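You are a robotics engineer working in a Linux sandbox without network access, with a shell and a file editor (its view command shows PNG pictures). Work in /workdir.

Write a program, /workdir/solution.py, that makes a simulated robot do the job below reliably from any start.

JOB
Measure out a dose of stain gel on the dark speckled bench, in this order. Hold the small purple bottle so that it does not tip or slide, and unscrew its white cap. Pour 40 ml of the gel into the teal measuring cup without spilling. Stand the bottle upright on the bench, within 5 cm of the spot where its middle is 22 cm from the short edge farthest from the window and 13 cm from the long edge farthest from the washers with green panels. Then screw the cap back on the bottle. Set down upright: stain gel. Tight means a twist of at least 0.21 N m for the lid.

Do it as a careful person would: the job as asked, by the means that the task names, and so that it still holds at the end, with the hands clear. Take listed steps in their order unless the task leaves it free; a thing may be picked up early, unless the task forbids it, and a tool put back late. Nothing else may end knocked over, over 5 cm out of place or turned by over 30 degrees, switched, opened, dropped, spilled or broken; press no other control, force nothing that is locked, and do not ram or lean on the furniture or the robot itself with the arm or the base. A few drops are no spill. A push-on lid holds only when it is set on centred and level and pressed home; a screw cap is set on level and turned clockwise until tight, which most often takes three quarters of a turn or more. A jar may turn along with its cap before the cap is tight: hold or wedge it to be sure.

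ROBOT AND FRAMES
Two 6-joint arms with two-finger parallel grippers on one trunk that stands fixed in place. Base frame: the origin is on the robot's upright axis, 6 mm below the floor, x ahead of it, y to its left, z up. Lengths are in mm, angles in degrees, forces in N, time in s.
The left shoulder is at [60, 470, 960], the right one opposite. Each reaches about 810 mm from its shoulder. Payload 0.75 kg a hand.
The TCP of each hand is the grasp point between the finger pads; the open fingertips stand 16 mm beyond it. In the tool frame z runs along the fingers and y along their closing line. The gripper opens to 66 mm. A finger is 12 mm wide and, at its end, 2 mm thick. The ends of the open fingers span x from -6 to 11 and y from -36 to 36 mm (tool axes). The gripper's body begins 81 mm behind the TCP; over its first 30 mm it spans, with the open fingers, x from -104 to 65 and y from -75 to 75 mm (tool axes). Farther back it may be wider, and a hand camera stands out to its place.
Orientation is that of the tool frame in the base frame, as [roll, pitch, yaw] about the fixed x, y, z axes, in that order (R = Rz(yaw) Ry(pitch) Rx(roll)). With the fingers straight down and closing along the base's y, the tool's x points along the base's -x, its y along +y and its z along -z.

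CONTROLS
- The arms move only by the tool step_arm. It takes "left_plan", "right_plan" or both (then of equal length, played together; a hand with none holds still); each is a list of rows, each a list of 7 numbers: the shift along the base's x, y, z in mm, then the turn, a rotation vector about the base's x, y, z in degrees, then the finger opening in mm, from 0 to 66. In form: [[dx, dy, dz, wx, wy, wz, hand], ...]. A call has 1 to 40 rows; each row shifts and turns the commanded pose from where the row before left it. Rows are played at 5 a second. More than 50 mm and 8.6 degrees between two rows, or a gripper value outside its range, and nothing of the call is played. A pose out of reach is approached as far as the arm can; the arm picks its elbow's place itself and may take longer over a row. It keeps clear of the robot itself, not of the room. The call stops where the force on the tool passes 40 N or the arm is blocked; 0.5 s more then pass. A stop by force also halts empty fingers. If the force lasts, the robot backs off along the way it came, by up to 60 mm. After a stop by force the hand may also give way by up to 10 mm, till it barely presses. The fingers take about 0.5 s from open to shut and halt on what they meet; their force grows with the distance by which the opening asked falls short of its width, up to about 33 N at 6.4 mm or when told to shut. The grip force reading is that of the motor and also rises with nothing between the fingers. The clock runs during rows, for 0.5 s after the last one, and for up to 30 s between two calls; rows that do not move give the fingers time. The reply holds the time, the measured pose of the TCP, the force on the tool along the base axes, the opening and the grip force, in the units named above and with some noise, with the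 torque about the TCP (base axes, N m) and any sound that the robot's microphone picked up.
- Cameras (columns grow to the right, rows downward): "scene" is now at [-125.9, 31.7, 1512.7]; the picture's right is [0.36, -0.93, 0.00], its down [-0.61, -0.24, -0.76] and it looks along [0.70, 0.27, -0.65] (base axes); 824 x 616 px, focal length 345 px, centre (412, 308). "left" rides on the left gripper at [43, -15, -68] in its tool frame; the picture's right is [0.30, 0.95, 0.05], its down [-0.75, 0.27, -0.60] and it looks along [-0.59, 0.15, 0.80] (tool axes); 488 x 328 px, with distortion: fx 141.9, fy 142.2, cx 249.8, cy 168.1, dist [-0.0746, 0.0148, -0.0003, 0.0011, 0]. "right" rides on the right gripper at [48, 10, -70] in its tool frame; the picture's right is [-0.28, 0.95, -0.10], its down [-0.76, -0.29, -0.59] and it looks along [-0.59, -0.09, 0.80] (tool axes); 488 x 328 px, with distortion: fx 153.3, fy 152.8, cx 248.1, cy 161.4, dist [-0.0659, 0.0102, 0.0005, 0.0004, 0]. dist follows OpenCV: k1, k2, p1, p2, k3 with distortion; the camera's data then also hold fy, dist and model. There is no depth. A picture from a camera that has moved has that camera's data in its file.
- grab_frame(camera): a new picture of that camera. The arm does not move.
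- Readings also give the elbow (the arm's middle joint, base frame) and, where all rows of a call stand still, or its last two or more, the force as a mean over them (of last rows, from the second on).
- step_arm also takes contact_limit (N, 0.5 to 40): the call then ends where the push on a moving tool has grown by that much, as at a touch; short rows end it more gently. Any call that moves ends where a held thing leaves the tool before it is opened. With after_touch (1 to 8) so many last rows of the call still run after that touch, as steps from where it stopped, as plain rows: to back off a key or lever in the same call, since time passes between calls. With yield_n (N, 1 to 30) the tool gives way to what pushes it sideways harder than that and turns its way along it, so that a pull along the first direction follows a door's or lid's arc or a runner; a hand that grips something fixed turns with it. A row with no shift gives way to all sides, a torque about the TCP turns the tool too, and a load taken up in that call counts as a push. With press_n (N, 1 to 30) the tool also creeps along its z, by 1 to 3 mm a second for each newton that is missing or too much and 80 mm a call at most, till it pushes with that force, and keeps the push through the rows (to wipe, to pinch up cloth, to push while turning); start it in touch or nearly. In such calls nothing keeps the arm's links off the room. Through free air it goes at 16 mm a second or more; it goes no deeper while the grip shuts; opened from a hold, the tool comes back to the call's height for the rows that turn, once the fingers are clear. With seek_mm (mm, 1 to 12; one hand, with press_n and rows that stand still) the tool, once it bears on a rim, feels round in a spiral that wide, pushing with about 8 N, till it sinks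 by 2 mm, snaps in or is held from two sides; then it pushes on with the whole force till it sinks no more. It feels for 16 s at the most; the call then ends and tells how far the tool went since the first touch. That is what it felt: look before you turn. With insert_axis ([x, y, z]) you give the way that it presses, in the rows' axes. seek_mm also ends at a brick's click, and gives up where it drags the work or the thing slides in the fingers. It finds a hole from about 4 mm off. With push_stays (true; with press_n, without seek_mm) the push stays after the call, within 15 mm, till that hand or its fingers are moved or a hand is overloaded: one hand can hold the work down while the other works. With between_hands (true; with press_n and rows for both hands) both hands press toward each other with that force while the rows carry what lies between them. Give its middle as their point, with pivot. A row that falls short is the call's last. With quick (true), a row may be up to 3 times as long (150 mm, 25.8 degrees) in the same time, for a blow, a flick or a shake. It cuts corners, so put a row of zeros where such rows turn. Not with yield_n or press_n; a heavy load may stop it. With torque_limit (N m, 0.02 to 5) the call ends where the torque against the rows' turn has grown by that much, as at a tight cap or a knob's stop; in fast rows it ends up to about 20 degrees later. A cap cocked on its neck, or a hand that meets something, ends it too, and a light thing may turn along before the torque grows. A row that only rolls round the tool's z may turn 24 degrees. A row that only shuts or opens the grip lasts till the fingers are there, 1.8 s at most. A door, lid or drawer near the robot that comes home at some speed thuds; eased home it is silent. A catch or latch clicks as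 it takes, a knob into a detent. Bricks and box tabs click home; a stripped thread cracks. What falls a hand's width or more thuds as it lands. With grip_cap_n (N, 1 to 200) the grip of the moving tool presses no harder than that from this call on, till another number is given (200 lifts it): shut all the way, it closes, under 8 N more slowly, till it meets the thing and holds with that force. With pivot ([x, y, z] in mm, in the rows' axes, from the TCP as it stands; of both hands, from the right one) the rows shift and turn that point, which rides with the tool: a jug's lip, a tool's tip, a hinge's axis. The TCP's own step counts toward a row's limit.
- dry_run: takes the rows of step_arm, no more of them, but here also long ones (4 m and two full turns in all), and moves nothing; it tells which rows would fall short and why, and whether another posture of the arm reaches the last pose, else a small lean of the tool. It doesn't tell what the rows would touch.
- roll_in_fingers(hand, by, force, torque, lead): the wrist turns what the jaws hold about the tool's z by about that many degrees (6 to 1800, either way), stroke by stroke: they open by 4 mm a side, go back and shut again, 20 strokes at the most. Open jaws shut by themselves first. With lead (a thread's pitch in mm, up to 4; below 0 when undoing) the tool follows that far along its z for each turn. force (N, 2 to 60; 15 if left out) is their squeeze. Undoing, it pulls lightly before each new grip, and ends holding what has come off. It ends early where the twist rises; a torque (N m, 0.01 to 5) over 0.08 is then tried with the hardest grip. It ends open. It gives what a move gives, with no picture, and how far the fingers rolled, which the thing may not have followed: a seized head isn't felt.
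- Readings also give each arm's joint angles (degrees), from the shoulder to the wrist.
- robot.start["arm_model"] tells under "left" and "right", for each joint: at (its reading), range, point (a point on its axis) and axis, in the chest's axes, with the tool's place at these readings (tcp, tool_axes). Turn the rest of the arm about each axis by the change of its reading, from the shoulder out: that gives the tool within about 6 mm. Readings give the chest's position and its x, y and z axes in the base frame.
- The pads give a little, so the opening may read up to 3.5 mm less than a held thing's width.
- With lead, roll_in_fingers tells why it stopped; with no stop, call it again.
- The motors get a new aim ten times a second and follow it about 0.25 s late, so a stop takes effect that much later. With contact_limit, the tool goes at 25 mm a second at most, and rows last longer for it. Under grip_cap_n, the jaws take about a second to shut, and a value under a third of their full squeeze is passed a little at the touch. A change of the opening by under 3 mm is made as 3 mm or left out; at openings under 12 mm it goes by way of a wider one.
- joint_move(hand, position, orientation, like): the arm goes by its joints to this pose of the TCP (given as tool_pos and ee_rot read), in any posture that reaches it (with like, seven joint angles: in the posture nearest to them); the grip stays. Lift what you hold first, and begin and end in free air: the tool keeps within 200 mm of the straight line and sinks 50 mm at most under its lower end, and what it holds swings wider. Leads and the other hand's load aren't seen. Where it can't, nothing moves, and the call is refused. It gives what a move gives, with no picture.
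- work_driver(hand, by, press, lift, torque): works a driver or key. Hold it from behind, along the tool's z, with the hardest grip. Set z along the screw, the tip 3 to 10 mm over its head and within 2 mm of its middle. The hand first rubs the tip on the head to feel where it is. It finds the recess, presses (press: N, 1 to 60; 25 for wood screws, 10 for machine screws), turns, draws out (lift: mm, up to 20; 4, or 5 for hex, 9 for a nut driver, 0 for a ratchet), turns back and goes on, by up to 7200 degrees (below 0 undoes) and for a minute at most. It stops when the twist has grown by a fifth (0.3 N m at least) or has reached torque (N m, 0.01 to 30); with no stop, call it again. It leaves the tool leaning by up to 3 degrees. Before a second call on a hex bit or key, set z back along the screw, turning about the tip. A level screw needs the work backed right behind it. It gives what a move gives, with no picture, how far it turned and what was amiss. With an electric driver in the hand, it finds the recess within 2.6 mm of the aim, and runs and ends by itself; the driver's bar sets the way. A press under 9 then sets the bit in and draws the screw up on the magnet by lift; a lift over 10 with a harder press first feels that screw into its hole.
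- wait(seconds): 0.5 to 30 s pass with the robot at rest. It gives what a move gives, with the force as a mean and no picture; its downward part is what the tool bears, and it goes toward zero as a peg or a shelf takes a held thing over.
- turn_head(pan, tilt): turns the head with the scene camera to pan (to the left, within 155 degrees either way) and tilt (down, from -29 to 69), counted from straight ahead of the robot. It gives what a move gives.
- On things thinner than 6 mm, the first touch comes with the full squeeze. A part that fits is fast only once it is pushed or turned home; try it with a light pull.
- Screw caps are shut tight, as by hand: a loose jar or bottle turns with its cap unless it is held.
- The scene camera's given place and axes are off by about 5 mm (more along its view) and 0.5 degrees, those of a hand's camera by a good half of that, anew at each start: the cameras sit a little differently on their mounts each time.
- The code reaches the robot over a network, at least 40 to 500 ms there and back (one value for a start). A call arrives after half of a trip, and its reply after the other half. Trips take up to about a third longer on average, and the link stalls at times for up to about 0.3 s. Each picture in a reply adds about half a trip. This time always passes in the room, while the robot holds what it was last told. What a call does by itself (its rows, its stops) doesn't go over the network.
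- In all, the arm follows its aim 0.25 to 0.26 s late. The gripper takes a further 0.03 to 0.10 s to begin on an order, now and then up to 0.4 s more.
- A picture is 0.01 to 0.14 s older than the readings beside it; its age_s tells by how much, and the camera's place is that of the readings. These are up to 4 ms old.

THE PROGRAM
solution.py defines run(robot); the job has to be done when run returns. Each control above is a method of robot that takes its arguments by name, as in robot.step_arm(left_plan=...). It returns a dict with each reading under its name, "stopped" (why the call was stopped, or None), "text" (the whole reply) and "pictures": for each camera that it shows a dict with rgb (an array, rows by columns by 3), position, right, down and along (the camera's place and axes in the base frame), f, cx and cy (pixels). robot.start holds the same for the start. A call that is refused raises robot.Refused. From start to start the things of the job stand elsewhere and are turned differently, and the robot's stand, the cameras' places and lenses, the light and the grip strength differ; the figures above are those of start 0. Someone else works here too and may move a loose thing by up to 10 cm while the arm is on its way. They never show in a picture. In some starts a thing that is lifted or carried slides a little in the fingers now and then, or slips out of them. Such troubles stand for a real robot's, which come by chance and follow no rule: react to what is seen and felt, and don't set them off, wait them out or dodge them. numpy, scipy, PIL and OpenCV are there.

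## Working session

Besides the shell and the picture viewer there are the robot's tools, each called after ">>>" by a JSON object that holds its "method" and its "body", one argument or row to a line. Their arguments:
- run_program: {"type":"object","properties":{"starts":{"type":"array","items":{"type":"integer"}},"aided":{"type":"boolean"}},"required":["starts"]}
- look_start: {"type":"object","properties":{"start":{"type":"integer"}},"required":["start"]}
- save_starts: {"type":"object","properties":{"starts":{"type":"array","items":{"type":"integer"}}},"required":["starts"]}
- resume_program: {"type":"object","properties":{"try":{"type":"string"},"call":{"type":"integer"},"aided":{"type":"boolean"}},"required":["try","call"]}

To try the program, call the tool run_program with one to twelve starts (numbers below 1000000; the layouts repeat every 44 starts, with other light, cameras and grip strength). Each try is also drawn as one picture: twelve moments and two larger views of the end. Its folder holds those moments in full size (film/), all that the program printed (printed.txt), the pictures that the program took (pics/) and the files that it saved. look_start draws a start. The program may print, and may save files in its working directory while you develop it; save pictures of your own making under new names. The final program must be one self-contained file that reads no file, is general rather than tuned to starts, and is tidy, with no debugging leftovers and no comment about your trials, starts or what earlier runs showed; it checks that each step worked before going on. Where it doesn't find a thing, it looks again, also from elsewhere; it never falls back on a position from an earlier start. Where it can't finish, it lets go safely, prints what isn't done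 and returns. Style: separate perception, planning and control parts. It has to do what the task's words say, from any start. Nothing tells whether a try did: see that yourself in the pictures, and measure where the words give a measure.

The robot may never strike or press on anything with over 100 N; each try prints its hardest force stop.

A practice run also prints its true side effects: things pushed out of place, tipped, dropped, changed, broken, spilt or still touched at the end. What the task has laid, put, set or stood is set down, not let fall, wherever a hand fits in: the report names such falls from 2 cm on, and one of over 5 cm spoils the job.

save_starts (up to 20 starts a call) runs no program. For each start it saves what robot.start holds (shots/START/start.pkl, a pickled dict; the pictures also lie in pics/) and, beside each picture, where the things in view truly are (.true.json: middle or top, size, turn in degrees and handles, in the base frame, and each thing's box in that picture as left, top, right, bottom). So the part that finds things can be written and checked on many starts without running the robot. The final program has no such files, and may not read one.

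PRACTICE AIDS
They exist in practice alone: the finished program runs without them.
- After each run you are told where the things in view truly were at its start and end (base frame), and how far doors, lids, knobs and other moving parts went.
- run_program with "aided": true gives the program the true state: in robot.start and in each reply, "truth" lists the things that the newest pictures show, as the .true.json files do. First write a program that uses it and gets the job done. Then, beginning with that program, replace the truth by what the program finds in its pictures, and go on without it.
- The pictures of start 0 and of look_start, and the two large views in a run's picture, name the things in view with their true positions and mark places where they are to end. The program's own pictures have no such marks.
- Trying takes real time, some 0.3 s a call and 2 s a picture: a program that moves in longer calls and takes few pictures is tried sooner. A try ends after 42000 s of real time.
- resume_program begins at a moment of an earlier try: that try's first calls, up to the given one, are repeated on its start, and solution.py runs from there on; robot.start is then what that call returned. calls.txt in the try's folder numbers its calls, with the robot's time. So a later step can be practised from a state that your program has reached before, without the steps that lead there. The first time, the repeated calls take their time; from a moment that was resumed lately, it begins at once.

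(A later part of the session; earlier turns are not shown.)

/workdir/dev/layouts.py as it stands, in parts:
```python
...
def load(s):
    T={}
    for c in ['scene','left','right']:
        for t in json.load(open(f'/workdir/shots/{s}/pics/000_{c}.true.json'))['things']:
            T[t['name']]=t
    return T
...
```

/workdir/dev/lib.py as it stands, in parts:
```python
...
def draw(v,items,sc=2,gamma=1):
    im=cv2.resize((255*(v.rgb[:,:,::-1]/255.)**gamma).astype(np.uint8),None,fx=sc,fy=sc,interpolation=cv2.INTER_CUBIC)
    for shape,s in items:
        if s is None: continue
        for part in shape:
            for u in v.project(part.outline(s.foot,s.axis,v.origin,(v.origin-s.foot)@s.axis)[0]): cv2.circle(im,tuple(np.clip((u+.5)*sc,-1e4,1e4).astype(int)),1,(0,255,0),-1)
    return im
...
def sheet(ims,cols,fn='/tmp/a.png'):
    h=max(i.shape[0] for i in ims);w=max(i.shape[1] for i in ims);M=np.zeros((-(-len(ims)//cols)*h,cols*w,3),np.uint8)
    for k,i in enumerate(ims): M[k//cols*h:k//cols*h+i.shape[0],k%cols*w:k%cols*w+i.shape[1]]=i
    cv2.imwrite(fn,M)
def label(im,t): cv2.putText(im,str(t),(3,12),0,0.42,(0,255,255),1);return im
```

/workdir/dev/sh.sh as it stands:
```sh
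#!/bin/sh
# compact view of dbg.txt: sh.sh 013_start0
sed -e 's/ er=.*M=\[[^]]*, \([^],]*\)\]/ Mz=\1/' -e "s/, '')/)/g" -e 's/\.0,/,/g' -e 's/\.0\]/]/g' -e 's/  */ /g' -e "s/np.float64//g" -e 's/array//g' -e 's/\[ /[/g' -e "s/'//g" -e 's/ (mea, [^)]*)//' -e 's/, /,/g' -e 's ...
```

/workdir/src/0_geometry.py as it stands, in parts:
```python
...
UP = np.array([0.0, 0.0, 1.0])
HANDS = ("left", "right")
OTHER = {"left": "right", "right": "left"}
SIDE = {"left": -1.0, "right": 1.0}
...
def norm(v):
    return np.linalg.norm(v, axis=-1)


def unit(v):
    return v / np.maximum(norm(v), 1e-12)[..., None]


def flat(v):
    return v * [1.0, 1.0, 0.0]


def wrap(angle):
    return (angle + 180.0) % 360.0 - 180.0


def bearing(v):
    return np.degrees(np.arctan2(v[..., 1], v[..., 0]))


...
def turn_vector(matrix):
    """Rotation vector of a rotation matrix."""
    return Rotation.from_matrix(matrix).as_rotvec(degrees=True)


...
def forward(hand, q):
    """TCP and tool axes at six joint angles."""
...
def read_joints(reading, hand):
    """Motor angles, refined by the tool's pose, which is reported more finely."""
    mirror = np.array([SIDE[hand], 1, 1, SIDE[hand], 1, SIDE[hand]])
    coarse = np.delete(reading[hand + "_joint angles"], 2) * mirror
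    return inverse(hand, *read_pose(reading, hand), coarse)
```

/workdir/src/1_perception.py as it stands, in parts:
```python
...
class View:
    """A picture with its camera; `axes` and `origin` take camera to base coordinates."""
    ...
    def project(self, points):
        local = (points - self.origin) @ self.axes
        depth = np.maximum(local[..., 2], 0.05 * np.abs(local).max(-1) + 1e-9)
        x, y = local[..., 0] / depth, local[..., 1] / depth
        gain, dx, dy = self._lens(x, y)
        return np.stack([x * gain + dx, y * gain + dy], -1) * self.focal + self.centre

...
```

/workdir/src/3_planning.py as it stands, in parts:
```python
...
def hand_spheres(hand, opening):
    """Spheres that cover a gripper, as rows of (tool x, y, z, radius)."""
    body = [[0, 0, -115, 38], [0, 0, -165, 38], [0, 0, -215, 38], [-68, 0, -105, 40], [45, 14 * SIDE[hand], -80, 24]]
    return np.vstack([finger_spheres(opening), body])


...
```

```bash
cd /workdir && cat dev/mock.py dev/mockrun.py
```

```text
import os;os.environ['OMP_NUM_THREADS']=os.environ['OPENBLAS_NUM_THREADS']='1'
from lib import *
import lib,traceback,copy
from t_plan import world
cv2.setNumThreads(1)
class Refused(Exception): pass
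class Mock:
    Refused=Refused
    def __init__(m,s):
        m.rng=r=np.random.default_rng(s);m.start=st=pickle.load(open(f'/workdir/shots/{s%44}/start.pkl','rb'))
        T,B,m.cup,m.room,m.corner=world(s%44);m.z=B[2];m.tub=(np.r_[T['pod tub']['centre'][:2],m.z] if 'pod tub' in T else m.corner+m.room@[335,400,0])
        m.bot=(B,UP);m.cap=None;m.ang=0.;m.fill=r.uniform(48,80);m.ml=m.spill=0;m.t=0;m.n=0;m.pics=0;m.head=list(st['head pan, tilt']);m.hit={};m.notes=[]
        m.q={h:read_joints(st,h) for h in HANDS};m.cq=dict(m.q);m.cmd={h:forward(h,m.q[h]) for h in HANDS};m.w={h:66. for h in HANDS};m.held={h:None for h in HANDS}
        m.off={h:r.normal(size=6)*[.7,.5,.5,2,1.2,3] for h in HANDS};m.V={c:View(c,st['pictures'][c],st) for c in ('scene',)+HANDS};m.err={c:r.normal(size=6)*([3,3,5,.3,.3,.3] if c=='scene' else [1.3,1.3,1.8,.2,.2,.2]) for c in m.V}
        m.rays={c:(v.rays(np.stack(np.meshgrid(np.arange(v.rgb.shape[1]),np.arange(v.rgb.shape[0])),-1).reshape(-1,2))@v.axes).astype(np.float32) for c,v in m.V.items()}
        m.tex=cv2.GaussianBlur(r.normal(size=(900,400)),(0,0),.9);m.tex=np.clip(45+110*m.tex,15,140);m.mover=r.random()<.3
    def true(m,h): return forward(h,m.q[h]+m.off[h])
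    def read(m,stop=None):
        m.n+=1;d={'t':m.t,'stopped':stop,'text':'','head pan, tilt':m.head}
        for h in HANDS:
            p,R=forward(h,m.q[h]);s=SIDE[h]
            d.update({h+'_tool_pos':p.round(1),h+'_ee_rot':Rotation.from_matrix(R).as_euler('xyz',degrees=True).round(1),h+'_grip_width':m.w[h],h+'_moment':[0,0,0],h+'_joint angles':np.insert(m.q[h]*[s,1,1,s,1,s],2,0)})
        return d
    def wait(m,seconds): m.t+=seconds;return m.read()
    def turn_head(m,pan,tilt): m.head=[pan,tilt];m.t+=1.2;return m.read()
    def settle(m,h,cq):
        m.cq[h]=cq;c=cq+droop(cq)*1.15;m.q[h]=np.clip(m.q[h],c-1.15*PLAY,c+1.15*PLAY)
    def joint_move(m,hand,position,orientation,like):
        s=SIDE[hand];m.cmd[hand]=(np.array(position),Rotation.from_euler('xyz',orientation,degrees=True).as_matrix());m.t+=1.5
        m.settle(hand,inverse(hand,*m.cmd[hand],np.delete(like,2)*[s,1,1,s,1,s]));return m.read()
    def capat(m): return m.cap or (m.bot[0]+(109.5+min(m.ang,380)/120)*m.bot[1],m.bot[1])
    def raise_(m,h,dz):
        p,R=m.true(h);m.q[h]=inverse(h,p+dz*UP,R,m.q[h]+m.off[h])-m.off[h]
    def note(m,k,v):
        if v<m.hit.get(k,(0,))[0]: m.hit[k]=(round(v),m.n)
    def row(m,h,row,torque_limit):
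        assert norm(np.array(row[:3]))<=50 and norm(np.array(row[3:6]))<=8.6
        m.t+=.2;p,R=m.cmd[h];m.cmd[h]=p,R=p+row[:3],turn(row[3:6])@R;cq=inverse(h,p,R,m.cq[h]);R0=m.true(h)[1]
        m.note('span'+h[0],601-norm(wrist_offset(h,p,R)));m.note('lim'+h[0],min(173-abs(cq[3]),173-abs(cq[5]),69-cq[1],cq[4]+104));m.note('jump'+h[0],40-np.abs(cq-m.cq[h]).max())
        if cq[4]*m.cq[h][4]<0: m.note('flip'+h[0],-1)
        m.settle(h,cq);p,R=m.true(h);stop=None
        if row[6]>m.w[h]+1 or (m.held[h] is None and row[6]>5):
            if m.held[h] and m.held[h][0]=='bot':
                m.note('drop',m.z+2-m.bot[0][2]);m.bot=(flat(m.bot[0])+m.z*UP,UP)
            if m.held[h] and m.held[h][0]=='cap' and m.cap: m.note('capdrop',-1)
            m.held[h]=None;m.w[h]=row[6]
        elif m.held[h] is None:
            d=(flat(m.bot[0]-p))@R;z=p[2]-m.bot[0][2];m.w[h]=0
            if norm(d)<12 and z<135:
                m.note('offc'+h[0],5-norm(d));k='bot' if z<90 else 'cap';m.w[h]=41 if k=='bot' else 24
                if k=='bot': m.bot=(m.bot[0]-d[1]*R[:,1],UP)
                o=m.bot if k=='bot' else m.capat();m.held[h]=(k,((o[0]-p)@R)*[1,k=='bot',1],o[1]@R)
        elif m.held[h][0]=='bot':
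            _,f,a=m.held[h];dz=m.z-(p+R@f)[2]
            if dz>0: m.raise_(h,dz);p,R=m.true(h)
            m.bot=(p+R@f,R@a);t=angle_between(m.bot[1],UP)
            if m.cap and t>40:
                out=max(m.fill-retained_volume(t),0);m.fill-=out
                if norm(flat(m.bot[0]+128*m.bot[1]-m.cup))<20: m.ml+=out
                else: m.spill+=out
        else:
            _,f,a=m.held[h];c=p+R@f;lip=m.bot[0]+128*m.bot[1]
            if m.cap is None:
                m.ang=min(m.ang+turn_vector(R@R0.T)[2],381)
                if m.ang<0:
                    m.ang=0
                    if torque_limit: stop='torque'
                dz=m.capat()[0][2]-c[2]
                if m.ang<380 or dz>0: m.raise_(h,dz)
                elif dz<-1: m.cap=(c,R@a);m.inside=True
            else:
                if c[2]>lip[2]: m.inside=False
                elif not m.inside and norm(flat(c-lip))<23:
                    m.inside=norm(flat(c-lip))<1.8
                    if not m.inside: m.raise_(h,lip[2]-c[2]);c[2]=lip[2];m.note('missneck',-norm(flat(c-lip)))
                m.cap=None if m.inside and c[2]<lip[2]-15 else (c,R@a)
        p,R=m.true(h);S=hand_spheres(h,m.w[h]);o=OTHER[h];po,Ro=m.true(o);So=hand_spheres(o,m.w[o])
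        if m.held[h] is None or m.held[h][0]=='cap':
            if m.bot[1][2]>.98: m.note('bottle'+h[0],clearance(S,p,R,np.vstack([posts_at(m.bot[0],22,80),posts_at(m.bot[0],11,128)]))+8)
        m.note('bench'+h[0],((p+S[:,:3]@R.T)[:,2]-S[:,3]).min()-m.z)
        if m.held[h] and m.held[h][0]=='bot': S=np.vstack([S,bottle_spheres(Load(*m.held[h][1:]))])
        m.note('cup'+h[0],clearance(S,p,R,posts_at(m.cup,31,75))-3);m.note('tub'+h[0],clearance(S,p,R,posts_at(m.tub+np.outer([-26,26],m.room[:,0]),62,45)))
        m.note('hands',(norm((p+S[:,:3]@R.T)[:,None]-(po+So[:,:3]@Ro.T))-S[:,3:]-So[:,3]).min())
        if m.mover and norm(p-m.bot[0])<280:
            m.mover=False
            for _ in range(99):
                f=m.bot[0]+about_z(m.rng.uniform(0,360))@[m.rng.uniform(40,100),0,0];u=(f-m.corner)@m.room
                if u[:2].min()>35 and norm(f-m.cup)>85 and norm(f-m.tub)>130: m.bot=(f,UP);m.notes.append('moved');break
        return stop
    def step_arm(m,left_plan=None,right_plan=None,torque_limit=None,**k):
        h='left' if left_plan else 'right';stop=None;assert 0<len(left_plan or right_plan)<=40
        for row in left_plan or right_plan:
            stop=m.row(h,row,torque_limit)
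            if stop: break
        m.t+=.8;return m.read(stop)
    def grab_frame(m,camera):
        v=copy.copy(m.V[camera]);m.t+=.3;m.pics+=1
        if camera=='scene':
            R=about_z(m.head[0])@about_y(m.head[1]);o=np.array([-205,0,1515.])+about_z(m.head[0])@[87,0,0];A=np.column_stack([-R[:,1],-R[:,2],R[:,0]]);v.mount=(o,A);to,tA=Survey.camera(v,m.err[camera])
        else:
            c=v.carried(*forward(camera,m.q[camera]));o,A=c.origin,c.axes;v.joints=m.q[camera];to,tA=Survey.camera(v,np.r_[m.err[camera],m.off[camera]])
        d=dict(m.start['pictures'][camera],position=o,right=A[:,0],down=A[:,1],along=A[:,2],rgb=m.render(to,m.rays[camera]@tA.T.astype(np.float32),v.rgb.shape))
        r=m.read();r['pictures']={camera:d};return r
    def render(m,o,D,shape):
        Dr=D@m.room.astype(np.float32);orr=((o-m.corner)@m.room).astype(np.float32);Dr[Dr==0]=1e-6
        tt=(np.where(Dr>0,np.float32([2600,2200,1700]),np.float32([-2500,-2000,-880]))-orr)/Dr;ax=tt.argmin(1);t=tt.min(1);P=orr+t[:,None]*Dr
        g=(((P+5077)//400).astype(np.int32)@np.int32([1,2,3]))%4*22+50+ax*12;g[(ax==0)&(P[:,0]>0)&(P[:,2]>100)&(abs(P[:,1]-400)<900)]=235
        col=np.repeat(g[:,None],3,1).astype(np.float32)*np.float32([1,.92,.85])
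        for z,lo,hi,c in ((0,[0,0],[1800,800],None),(45,((m.tub-m.corner)@m.room)[:2]-[85,59],((m.tub-m.corner)@m.room)[:2]+[85,59],[5,80,72])):
            tb=(z-orr[2])/Dr[:,2];P=orr[:2]+tb[:,None]*Dr[:,:2];k=np.nonzero((tb>0)&(tb<t)&(P[:,0]>lo[0])&(P[:,1]>lo[1])&(P[:,0]<hi[0])&(P[:,1]<hi[1]))[0];t[k]=tb[k]
            col[k]=c or m.tex[(P[k,0]/2).astype(int),(P[k,1]/2).astype(int)][:,None]*[1,.88,.85]
        def near(c,r):
            e=c-o;L=norm(e);return np.nonzero(D@np.float32(e/L)>np.sqrt(max(1-(r/L)**2,0)))[0]
        def lathe(f,a,parts):
            k=near(f+a*parts[-1][1]/2,parts[-1][1]/2+25);d=D[k].astype(float);e=o-f;ez=e@a;dz=d@a;er=e-ez*a;dr=d-dz[:,None]*a
            for z0,z1,r0,r1,c in parts:
                if z0==z1: roots=[(z0-ez)/dz]
                else:
                    s=(r1-r0)/(z1-z0);b=r0+s*(ez-z0);A=(dr*dr).sum(1)-(s*dz)**2;B=dr@er-b*s*dz;disc=B*B-A*(er@er-b*b);sq=np.sqrt(np.where(disc>0,disc,np.nan));roots=[(-B-sq)/A,(-B+sq)/A]
                for x in roots:
                    z=ez+x*dz;ok=(x>0)&(x<t[k])&((norm(er+x[:,None]*dr)<r0) if z0==z1 else (z>z0)&(z<z1));t[k[ok]]=x[ok];col[k[ok]]=c
        pu=[75,22,70];lv=2.5+m.ml/2.04
        lathe(*m.bot,[(0,38,22,22,pu),(38,74,22,22,[150,140,110]),(74,80,22,20.1,pu),(80,100,20.1,10.1,pu),(100,128,10.1,10.1,pu)])
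        lathe(*m.capat(),[(0,22,13.1,13.1,[200,195,180]),(22,22,13.1,0,[200,195,180])])
        lathe(m.cup,UP,[(lv,lv,24.8+lv/15,0,[7,19,30] if m.ml>1 else [18,73,70]),(2.5,75,25,29.8,[4,48,42]),(0,75,26.3,31.3,[4,52,46])])
        for h in HANDS:
            p,R=m.true(h);w=m.w[h]/2
            S=[(0,s*(w+r),z,r) for s in(1,-1) for z,r in ((12,3),(5,4),(-4,5),(-15,7),(-30,10),(-50,14))]+([] if norm(p-o)<100 else [(0,0,-115,38),(0,0,-170,38),(-68,0,-105,35)])
            for *c,r in S:
                c=p+R@c;k=near(c,r);k=k[t[k]>norm(c-o)-r/2];t[k]=norm(c-o);col[k]=14
        im=cv2.GaussianBlur(col.reshape(shape),(0,0),.7);return np.clip(im+m.rng.standard_normal(shape,np.float32)*1.2,0,255).astype(np.uint8)
if __name__=='__main__':
    for s in map(int,sys.argv[1:]):
        m=Mock(s);t0=time.time();out=[];lib.print=lambda *a:out.append(' '.join(map(str,a)))
        try: run(m)
        except Exception as e: out.append(repr(e)+' @'+'>'.join(f'{f.name}:{f.lineno}' for f in traceback.extract_tb(e.__traceback__)[2:]))
        print(s,f"t{m.t:.0f} n{m.n} p{m.pics} ml{m.ml:.1f} sp{m.spill:.0f} goal{norm(m.bot[0]-m.corner-m.room@GOAL):.0f} ang{m.ang:.0f}",m.hit or '',*m.notes,*out,f'{time.time()-t0:.0f}s',flush=True)
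import mock,sys,os
os.makedirs('/tmp/mr',exist_ok=True);os.chdir('/tmp/mr')
_r=mock.Mock.read
def read(m,stop=None):
    d=_r(m,stop)
    for h in ('left','right'): d[h+'_ft_force']=[0,0,0];d[h+'_grasp_force']=0
    return d
mock.Mock.read=read
g={'__name__':'solution'};exec(compile(open('/workdir/solution.py').read(),'solution.py','exec'),g)
m=mock.Mock(int(sys.argv[1]));g['run'](m);print(m.t,m.ml,m.hit)
```

```bash
cd /workdir/dev && cat > ov.py <<'EOF'
from lib import *
# usage: ov.py run cols scale n ... : overlay other hand's spheres
L={l['n']:l for l in pickle.load(open(glob.glob(f'/workdir/runs/{sys.argv[1]}/log.pkl')[0],'rb'))};ims=[];sc=float(sys.argv[3])
for n in sys.argv[4:]:
    l=L[int(n)];v=View(l['cam'],l['r']['pictures'][l['cam']],l['rd']);v.origin,v.axes=l['origin'],l['axes']
    im=draw(v,[],sc,0.6)
    for h in HANDS:
        if h==l['cam']: continue
        p,R=l['poses'][h];S=hand_spheres(h,l['rd'][h+'_grip_width'])
        for s in S:
            c=p+R@s[:3];d=unit(c-v.origin);a=unit(np.cross(d,UP));b=np.cross(d,a);t=np.radians(np.arange(0,360,10))
            u=v.project(c+s[3]*(np.outer(np.cos(t),a)+np.outer(np.sin(t),b)))
            cv2.polylines(im,[np.clip((u+.5)*sc,-1e4,1e4).astype(np.int32)],True,(0,255,0),1)
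    if l['cam']!='scene': im=np.ascontiguousarray(im[::-1,::-1])
    ims.append(label(im,f"{n} {l['cam']}"))
sheet(ims,int(sys.argv[2]))
EOF
python - <<'EOF'
from lib import *
for r in ('013_start10','013_start0','013_start4','013_start13'):
    L=pickle.load(open(f'/workdir/runs/{r}/log.pkl','rb'))
    print(r,[(l['n'],l['cam'][0]) for l in L][-22:])
EOF
ls ../runs/013_start0 ../runs/013_start0/film; python -c "
import pickle;st=pickle.load(open('/workdir/shots/0/start.pkl','rb'));print(list(st.keys()))"
```

```text
013_start10 [(226, 'l'), (227, 'r'), (229, 'l'), (230, 'r'), (232, 'l'), (233, 'r'), (235, 'l'), (236, 'r'), (250, 'r'), (253, 'r'), (260, 'r'), (267, 'r'), (274, 'r'), (281, 'r'), (284, 'r'), (291, 'r'), (296, 'r'), (300, 'r'), (301, 'l'), (314, 's'), (318, 'l'), (325, 'l')]
013_start0 [(26, 'r'), (28, 'r'), (31, 's'), (32, 'l'), (34, 'l'), (36, 'l'), (38, 'l'), (40, 'l'), (42, 'l'), (44, 'l'), (47, 's'), (51, 'l'), (54, 'l'), (56, 'l'), (60, 'r'), (64, 'r'), (66, 'r'), (68, 'r'), (79, 'r'), (85, 'r'), (91, 'r'), (102, 'r')]
013_start4 [(34, 'l'), (36, 'l'), (38, 'l'), (40, 'l'), (42, 'l'), (44, 'l'), (47, 's'), (51, 'l'), (55, 'l'), (57, 'l'), (61, 'r'), (64, 'r'), (71, 'r'), (78, 'r'), (85, 'r'), (89, 'r'), (92, 'r'), (99, 'r'), (106, 'r'), (112, 'r'), (117, 'r'), (128, 'r')]
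013_start13 [(201, 'r'), (210, 'r'), (211, 'r'), (214, 'r'), (216, 'r'), (221, 'l'), (224, 'r'), (225, 'l'), (227, 'r'), (228, 'l'), (230, 'r'), (231, 'l'), (233, 'r'), (234, 'l'), (236, 'r'), (237, 'l'), (251, 'l'), (252, 'l'), (253, 'r'), (266, 's'), (270, 'r'), (277, 'r')]
../runs/013_start0:
calls.txt
dbg.txt
film
film.png
log.pkl
mov.pkl
pics
printed.txt
solution.py
survey.pkl

../runs/013_start0/film:
00_0s.png
01_13s.png
02_17s.png
03_26s.png
04_39s.png
05_56s.png
06_69s.png
07_88s.png
08_99s.png
09_117s.png
10_131s.png
11_154s.png
['stopped', 'text', 't', 'left_tool_pos', 'left_ee_rot', 'left_ft_force', 'left_moment', 'left_grip_width', 'left_grasp_force', 'left_joint angles', 'left_elbow', 'right_tool_pos', 'right_ee_rot', 'right_ft_force', 'right_moment', 'right_grip_width', 'right_grasp_force', 'right_joint angles', 'right_elbow', 'chest position', 'chest axes', 'head pan, tilt', 'pictures', 'arm_model']
```

```bash
cd /workdir/dev && python ov.py 013_start10 2 1.6 235 236 301 300
```

```text
(no output)
```

View /tmp/a.png

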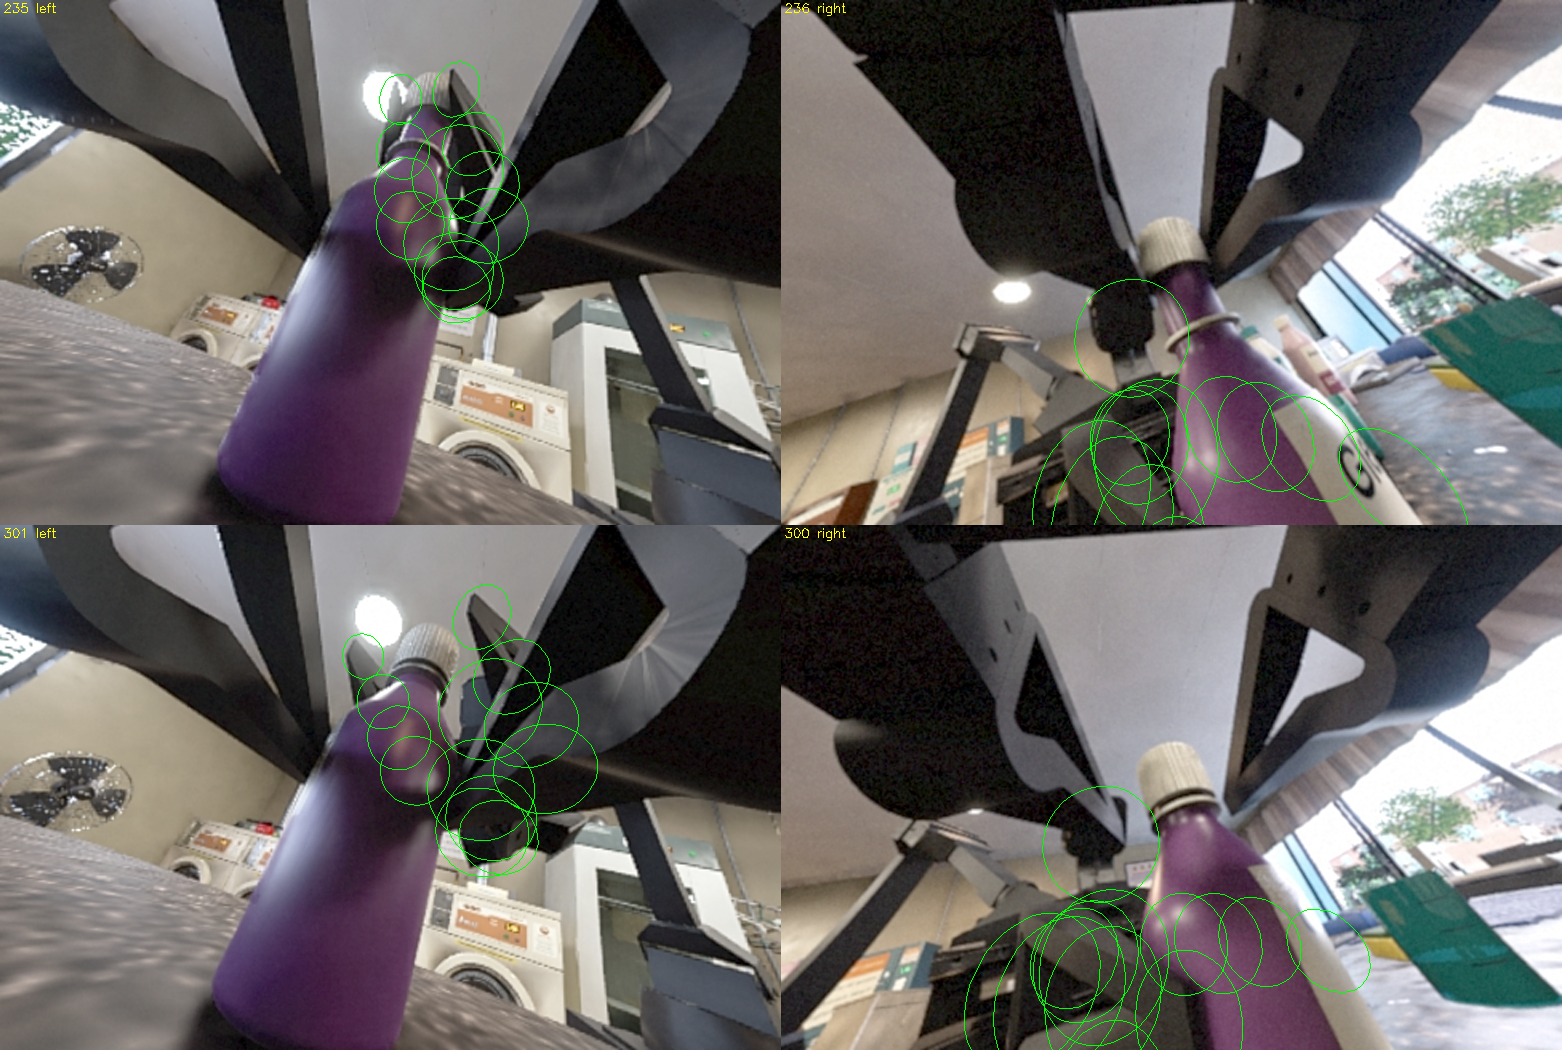

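```bash
cd /workdir && sh dev/sh.sh 013_start4 | sed -n '/> take_bottle/,$p' | cut -c1-190 | tail -62
```

```text
 #102 step1 r p=[385.3 131.4 1015.8] e=[0.8 -0 0.6] Mz=0.36 w=22.0 q=[51 43 72 -64 -46 53] 
 #103 step2 r p=[385.5 131.4 1015 ] e=[1.1 -0.1 -0.2] Mz=0.31 w=48.0 q=[51 43 72 -64 -46 53] 
 #104 step13 r p=[384.4 131.5 1016.8] e=[-0.8 0 1 ] Mz=0.37 w=48.0 q=[74 45 67 71 -51 -61] 
> sweep (64.82 True) 
> release_cap [385.3 131.4 894.8] 
 #105 step1 r p=[384.8 131.5 1016.4] e=[-0.4 0 0.6] Mz=0.01 w=48.0 q=[74 45 66 71 -51 -61] 
 #106 look right (sta,[387,133,953],-177,0) (lid,[387,132,1013],164,0)
> find_upright S([383.4 132.8 888.7] [0.1 -0.7] 0.36) 
> see_cap S([383.4 132.8 888.7] [0.1 -0.7] 0.36) 
 #107 step1 r p=[384.8 132.2 1012.4] e=[1.2 0.9 2.7] Mz=0.33 w=48.0 q=[74 46 66 70 -51 -60] 
 #108 step1 r p=[383.7 130.6 1007.3] e=[0.1 -0.7 -2.4] Mz=-0.28 w=48.0 q=[74 46 67 70 -52 -60] 
 #109 step1 r p=[383.9 130.9 1007.1] e=[0.3 -0.4 -2.6] Mz=-0.31 w=47.6 q=[74 46 67 70 -51 -60] 
 #110 step1 r p=[383.9 131.1 1007.6] e=[0.3 -0.2 -2.1] Mz=0.36 w=48.0 q=[74 46 67 70 -51 -60] 
 #111 step1 r p=[383.9 131 1007.7] e=[0.3 -0.3 -2 ] Mz=0.33 w=48.0 q=[74 46 67 70 -51 -60] 
 #112 look right (sta,[387,133,953],-177,1) (lid,[387,132,1013],164,1)
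> find_upright S([397.3 132.9 902.7] [-0.1 0.5] 0.34) 
> see_cap S([397.3 132.9 902.7] [-0.1 0.5] 0.34) 
 #113 step3 r p=[395.9 134.9 1026 ] e=[-1.1 1.1 2.3] Mz=-0.34 w=48.0 q=[73 46 64 72 -49 -64] 
 #114 step1 r p=[398.6 134 1026.1] e=[1.5 0.2 2.4] Mz=-0.35 w=48.0 q=[73 46 63 72 -49 -64] 
 #115 step1 r p=[398.3 133.5 1025.6] e=[1.2 -0.3 1.9] Mz=0.31 w=48.0 q=[73 46 64 72 -49 -64] 
 #116 step1 r p=[397.4 133.2 1024.6] e=[0.3 -0.6 0.9] Mz=0.15 w=48.0 q=[73 46 64 72 -49 -64] 
 #117 look right (sta,[387,133,953],-177,0) (lid,[387,132,1013],164,0)
> find_upright S([382.7 132.8 888.1] [0.4 -0.5] 0.33) 
> see_cap S([382.7 132.8 888.1] [0.4 -0.5] 0.33) 
 #118 step2 r p=[395.4 134.1 1024.6] e=[-1.7 0.3 0.9] Mz=-0.04 w=19.6 q=[73 46 64 72 -49 -64] 
> pinch_cap [383.2 132.2 888.1] 
 #119 step13 r p=[380.6 131.3 1025.9] e=[-2.6 -0.9 0.8] Mz=-0.37 w=19.6 q=[51 41 72 -66 -46 56] 
> sweep (65.24 True) 
 #120 step2 r p=[380.9 131.6 1025.6] e=[0.3 0.2 -6.2] Mz=0.03 w=19.6 q=[51 41 72 -67 -45 57] 
 #121 step2 r p=[381.1 132 1026.1] e=[0.5 0.6 -11.7] Mz=0.32 w=19.6 q=[51 41 71 -67 -45 58] 
 #122 step2 r p=[381.9 132.4 1026.7] e=[1.3 1 -17.2] Mz=0.31 w=19.6 q=[51 41 71 -68 -45 59] 
 #123 step4 r p=[382.8 132.5 1029.8] e=[2.2 1.2 4 ] Mz=-0.3 w=19.6 q=[51 42 71 -65 -46 56] 
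> cap_lifts False 
 #124 step1 r p=[382.2 132.6 1029.9] e=[-0.6 0.1 0.1] Mz=0.06 w=19.6 q=[51 42 71 -66 -46 57] 
 #125 step2 r p=[382.1 132.6 1029.8] e=[-0.7 0.1 -0 ] Mz=0.24 w=48.4 q=[51 42 71 -67 -46 57] 
 #126 step14 r p=[382.3 131 1027.6] e=[0.2 -1.7 -2.3] Mz=0.41 w=48.4 q=[74 44 66 73 -51 -63] 
> sweep (65.85 True) 
> release_cap [382.2 132.6 908.9] 
 #127 step1 r p=[382.2 132.9 1029.3] e=[0.1 0.2 -0.6] Mz=-0.37 w=48.4 q=[74 45 65 73 -51 -64] 
 #128 look right (sta,[386,132,955],-176,8) (lid,[387,124,1014],-130,8)
> find_upright S([394 131.3 894 ] [0.4 -0.1] 0.29) 
Traceback (most recent call last):
 File "solution.py",line 1554,in run
 try: _run(robot)
 ~~~~^^^^^^^
 File "solution.py",line 1495,in run
 job.take_bottle(); job.unscrew()
 ~~~~~~~~~~~^^
 File "solution.py",line 1541,in g
 r = f(*a,**k); dbg(>,name,_fmt(r),fT{time.time()-_T0:.0f} if r is None else ); return r
 File "solution.py",line 1299,in unscrew
 foot = self.pinch_cap(foot,hold.low,200)
 File "solution.py",line 1541,in g
 r = f(*a,**k); dbg(>,name,_fmt(r),fT{time.time()-_T0:.0f} if r is None else ); return r
 File "solution.py",line 1250,in pinch_cap
 seen = self.see_cap(foot)
 File "solution.py",line 1541,in g
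 r = f(*a,**k); dbg(>,name,_fmt(r),fT{time.time()-_T0:.0f} if r is None else ); return r
 File "solution.py",line 1243,in see_cap
 raise Trouble("the cap isnt to be seen on the bottle")
<run_path>.Trouble: the cap isnt to be seen on the bottle
```

```bash
cd /workdir/dev && python ov.py 013_start4 3 1 71 85 106 112 117 128
```

```text
(no output)
```

View /tmp/a.png

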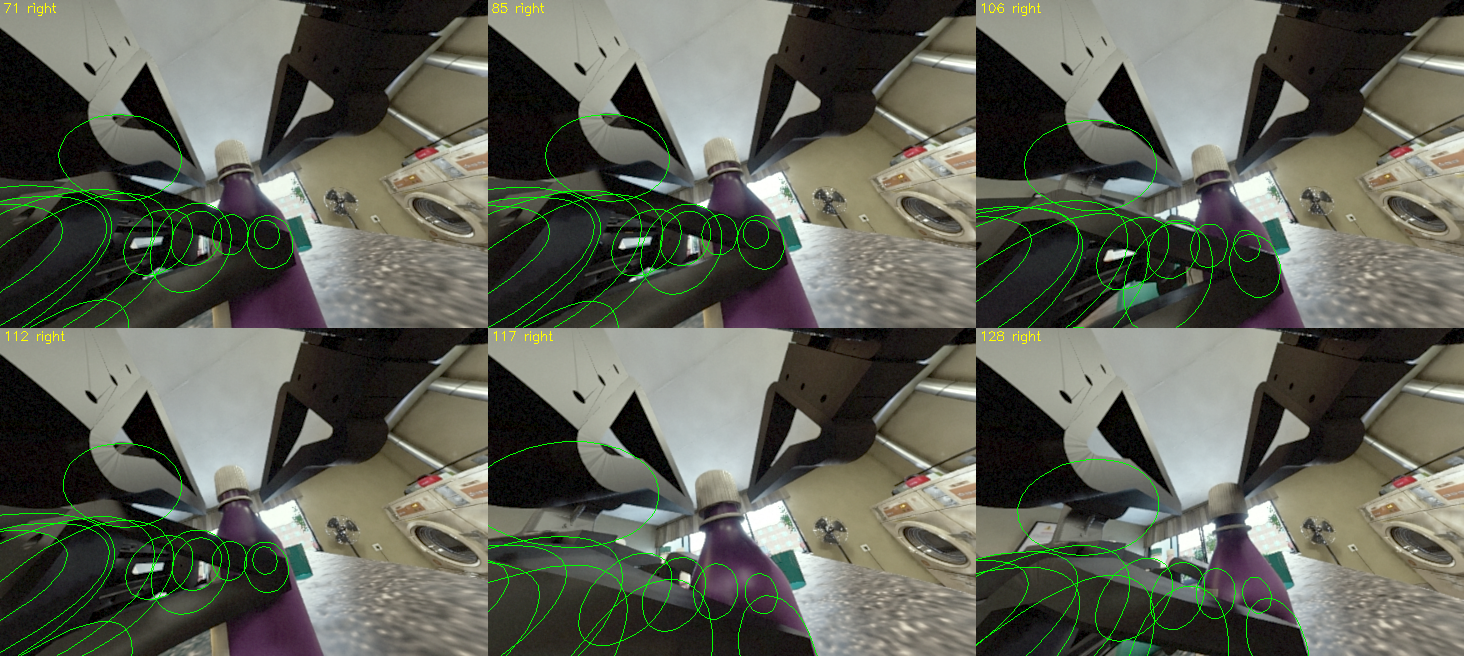

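```bash
cd /workdir && python -c "
import cv2,numpy as np
a=cv2.imread('runs/013_start0/film.png');print(a.shape, cv2.imread('runs/013_start0/film/11_154s.png').shape)
cv2.imwrite('/tmp/a.png',cv2.resize(a,None,fx=.7,fy=.7,interpolation=cv2.INTER_AREA))"; cat start0/pics/000_left.json | head -c 900
```

```text
(1000, 1280, 3) (400, 640, 3)
{"position": [232.9, 75.8, 1233.6], "right": [-0.3024, 0.9527, -0.031], "down": [0.7563, 0.2596, 0.6005], "along": [0.5802, 0.1582, -0.799], "f": 141.9, "cx": 249.8, "cy": 168.1, "fy": 142.2, "dist": [-0.0746, 0.0148, -0.0003, 0.0011, 0], "model": "radial", "age_s": 0.053}
```

View /tmp/a.png

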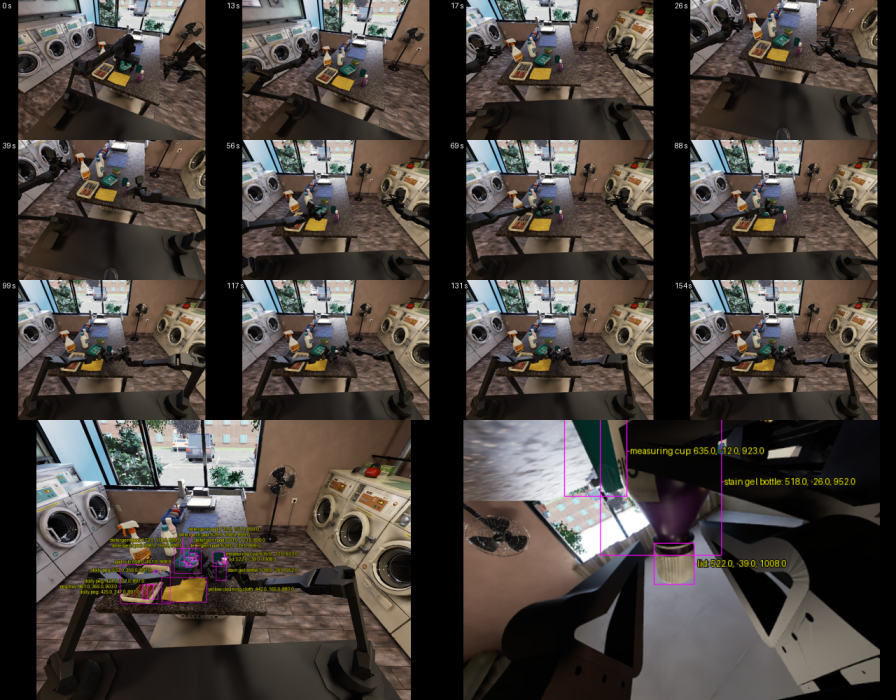

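```bash
cd /workdir/dev && cat > gap.py <<'EOF'
from lib import *
for r in sys.argv[1:]:
    M=pickle.load(open(f'/workdir/runs/{r}/mov.pkl','rb'));off={m['h']:m['off'] for m in M};print(r);last=None
    for m in M:
        P={h:forward(h,read_joints(m['r'],h)+off[h]) for h in HANDS};h=m['h'];o=OTHER[h]
        if norm(flat(P[h][0]-P[o][0]))>40 or P[h][0][2]<P[o][0][2]: continue
        gap=abs(wrap(bearing(P[h][1][:,2])-bearing(P[o][1][:,2])))
        if gap>112: continue
        cam=(P[h][0]+P[h][1]@[46,12*SIDE[h],-69]-P[o][0])@P[o][1];a=forward(h,m['aim']+off[h])
        if last is not None and norm(cam-last)<4 and norm(P[h][0]-a[0])<5: continue
        last=cam
        print(m['n'],h[0],f"gap{gap:.0f} dz{P[h][0][2]-P[o][0][2]:.0f} cam",cam.round(),'e',(P[h][0]-a[0]).round(),f"er{turn_vector(P[h][1]@a[1].T)[2]:.1f} w{m['r'][h+'_grip_width']:.0f}",P[o][0].round())
EOF
python gap.py 013_start0 013_start4 013_start10 013_start13 | sed -e 's/\. */ /g' -e 's/  */ /g'
```

```text
013_start0
61 r gap99 dz52 cam [ -5 -76 -5 ] e [-2 1 -0 ] er0 0 w48 [498 -42 954 ]
65 r gap99 dz53 cam [ -6 -72 -4 ] e [-0 -2 0 ] er0 0 w48 [499 -41 954 ]
69 r gap99 dz51 cam [ -4 -69 -6 ] e [ 0 0 -2 ] er-0 1 w21 [500 -41 954 ]
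73 r gap97 dz50 cam [ -5 -70 5 ] e [ 9 -10 -2 ] er-1 2 w47 [506 -35 954 ]
74 r gap96 dz49 cam [ -5 -71 4 ] e [ 9 -10 -2 ] er-1 7 w46 [506 -35 954 ]
75 r gap97 dz52 cam [ -6 -72 -5 ] e [ 4 -3 1 ] er-0 7 w47 [506 -35 954 ]
78 r gap98 dz53 cam [ -7 -74 -9 ] e [-0 0 3 ] er-0 1 w47 [505 -36 954 ]
92 r gap97 dz50 cam [ -2 -72 -7 ] e [-0 1 -4 ] er-0 0 w22 [511 -31 954 ]
96 r gap95 dz45 cam [ -2 -68 14 ] e [ 14 -15 -5 ] er-1 5 w46 [516 -26 954 ]
97 r gap94 dz45 cam [ -2 -69 11 ] e [ 13 -15 -5 ] er-2 4 w46 [517 -26 954 ]
98 r gap95 dz45 cam [ -3 -69 9 ] e [ 13 -13 -4 ] er-2 0 w45 [517 -26 954 ]
99 r gap95 dz47 cam [ -3 -69 9 ] e [ 13 -12 -3 ] er-1 7 w46 [517 -26 954 ]
100 r gap96 dz50 cam [ -5 -69 4 ] e [ 9 -8 1 ] er-0 8 w46 [516 -27 954 ]
101 r gap96 dz50 cam [ -6 -69 4 ] e [ 8 -9 0 ] er-0 9 w46 [515 -27 954 ]
013_start4
62 r gap103 dz48 cam [ -4 -74 1 ] e [-3 -0 -3 ] er0 1 w48 [387 130 959 ]
65 r gap103 dz49 cam [ -4 -70 1 ] e [ 1 1 -2 ] er0 0 w22 [388 130 960 ]
86 r gap102 dz59 cam [-15 -60 0 ] e [-1 -0 -6 ] er-0 2 w48 [388 131 960 ]
87 r gap103 dz63 cam [-18 -57 -1 ] e [ 0 2 -2 ] er0 3 w48 [388 131 960 ]
90 r gap102 dz54 cam [ -9 -69 0 ] e [ 1 -0 4 ] er-0 2 w48 [388 131 960 ]
104 r gap103 dz57 cam [-13 -71 -1 ] e [-1 0 1 ] er0 0 w48 [386 130 960 ]
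107 r gap103 dz52 cam [ -7 -70 -0 ] e [1 1 3 ] er-0 2 w48 [386 130 960 ]
108 r gap103 dz47 cam [ -3 -72 2 ] e [ 0 -1 -2 ] er-0 2 w48 [386 130 960 ]
113 r gap103 dz66 cam [-21 -59 -2 ] e [-1 1 2 ] er0 1 w48 [387 130 960 ]
126 r gap103 dz67 cam [-23 -72 -3 ] e [ 0 -2 -2 ] er-0 3 w48 [385 129 961 ]
013_start10
93 r gap99 dz53 cam [ -7 -68 -2 ] e [-3 -1 -2 ] er0 2 w48 [281 24 949 ]
100 r gap99 dz55 cam [ -9 -69 -6 ] e [ 2 -1 0 ] er-0 1 w48 [281 24 950 ]
106 r gap99 dz53 cam [ -7 -68 -2 ] e [ 0 -1 -1 ] er0 0 w21 [281 24 950 ]
121 r gap99 dz56 cam [ -9 -71 -6 ] e [-0 -0 1 ] er-0 4 w48 [278 22 950 ]
126 r gap100 dz52 cam [ -6 -68 -3 ] e [-0 1 -2 ] er0 2 w21 [279 22 949 ]
140 r gap99 dz57 cam [-12 -70 -2 ] e [ 2 -3 -0 ] er-0 3 w48 [278 22 950 ]
143 r gap100 dz57 cam [-10 -69 -6 ] e [-1 3 2 ] er0 1 w48 [278 22 950 ]
146 r gap99 dz55 cam [ -8 -69 -2 ] e [ 0 -0 1 ] er-0 1 w21 [278 22 950 ]
255 r gap100 dz58 cam [-12 -71 -2 ] e [-0 -2 2 ] er-0 1 w22 [452 11 948 ]
276 r gap100 dz56 cam [ -9 -58 -4 ] e [ 5 -3 2 ] er-0 4 w20 [452 11 948 ]
286 r gap101 dz57 cam [-13 -61 -3 ] e [ 3 -3 3 ] er-0 3 w20 [446 7 948 ]
288 r gap100 dz56 cam [-12 -69 -1 ] e [-0 1 -1 ] er0 1 w48 [453 11 948 ]
013_start13
101 l gap101 dz56 cam [-10 73 -2 ] e [-1 2 1 ] er0 0 w21 [377 -67 939 ]
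120 l gap100 dz60 cam [-13 70 -3 ] e [2 0 1 ] er0 3 w48 [380 -69 938 ]
139 l gap100 dz66 cam [-18 71 -8 ] e [2 1 9 ] er0 3 w21 [380 -69 938 ]
151 l gap101 dz66 cam [-17 66 -13 ] e [-1 -0 8 ] er0 1 w20 [376 -65 939 ]
152 l gap101 dz65 cam [-17 66 -12 ] e [ 1 -0 -7 ] er0 3 w20 [377 -65 939 ]
153 l gap101 dz70 cam [-22 66 -14 ] e [ 1 -0 -8 ] er0 3 w20 [377 -65 939 ]
154 l gap101 dz78 cam [-30 67 -14 ] e [ 1 0 -6 ] er0 5 w20 [377 -66 939 ]
155 l gap100 dz112 cam [-63 66 -19 ] e [ 2 1 -7 ] er0 6 w20 [377 -66 939 ]
222 l gap83 dz88 cam [-37 62 -27 ] e [ 0 0 -5 ] er0 0 w20 [ 496 -103 940 ]
226 l gap83 dz83 cam [-31 59 -27 ] e [-0 -1 2 ] er-0 3 w20 [ 496 -103 940 ]
229 l gap83 dz77 cam [-25 60 -27 ] e [ 1 -1 -4 ] er0 3 w20 [ 496 -103 940 ]
238 l gap83 dz78 cam [-25 60 -27 ] e [-0 1 8 ] er0 1 w20 [ 496 -103 940 ]
239 l gap83 dz72 cam [-19 59 -26 ] e [-0 0 7 ] er-0 0 w20 [ 496 -103 940 ]
240 l gap83 dz66 cam [-14 60 -25 ] e [1 0 6 ] er0 2 w20 [ 496 -103 940 ]
241 l gap83 dz62 cam [-10 60 -24 ] e [-0 1 7 ] er0 2 w20 [ 495 -103 940 ]
242 l gap83 dz61 cam [ -8 59 -24 ] e [-0 0 11 ] er0 1 w20 [ 495 -103 940 ]
243 l gap83 dz61 cam [ -8 59 -24 ] e [-0 0 16 ] er0 0 w20 [ 496 -103 940 ]
245 l gap103 dz61 cam [-15 63 -2 ] e [-1 -0 3 ] er0 2 w20 [ 495 -103 940 ]
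248 l gap83 dz64 cam [-14 62 -20 ] e [6 3 3 ] er0 5 w48 [ 496 -104 940 ]
249 l gap82 dz63 cam [-13 61 -26 ] e [0 1 3 ] er0 6 w48 [ 495 -103 940 ]
```

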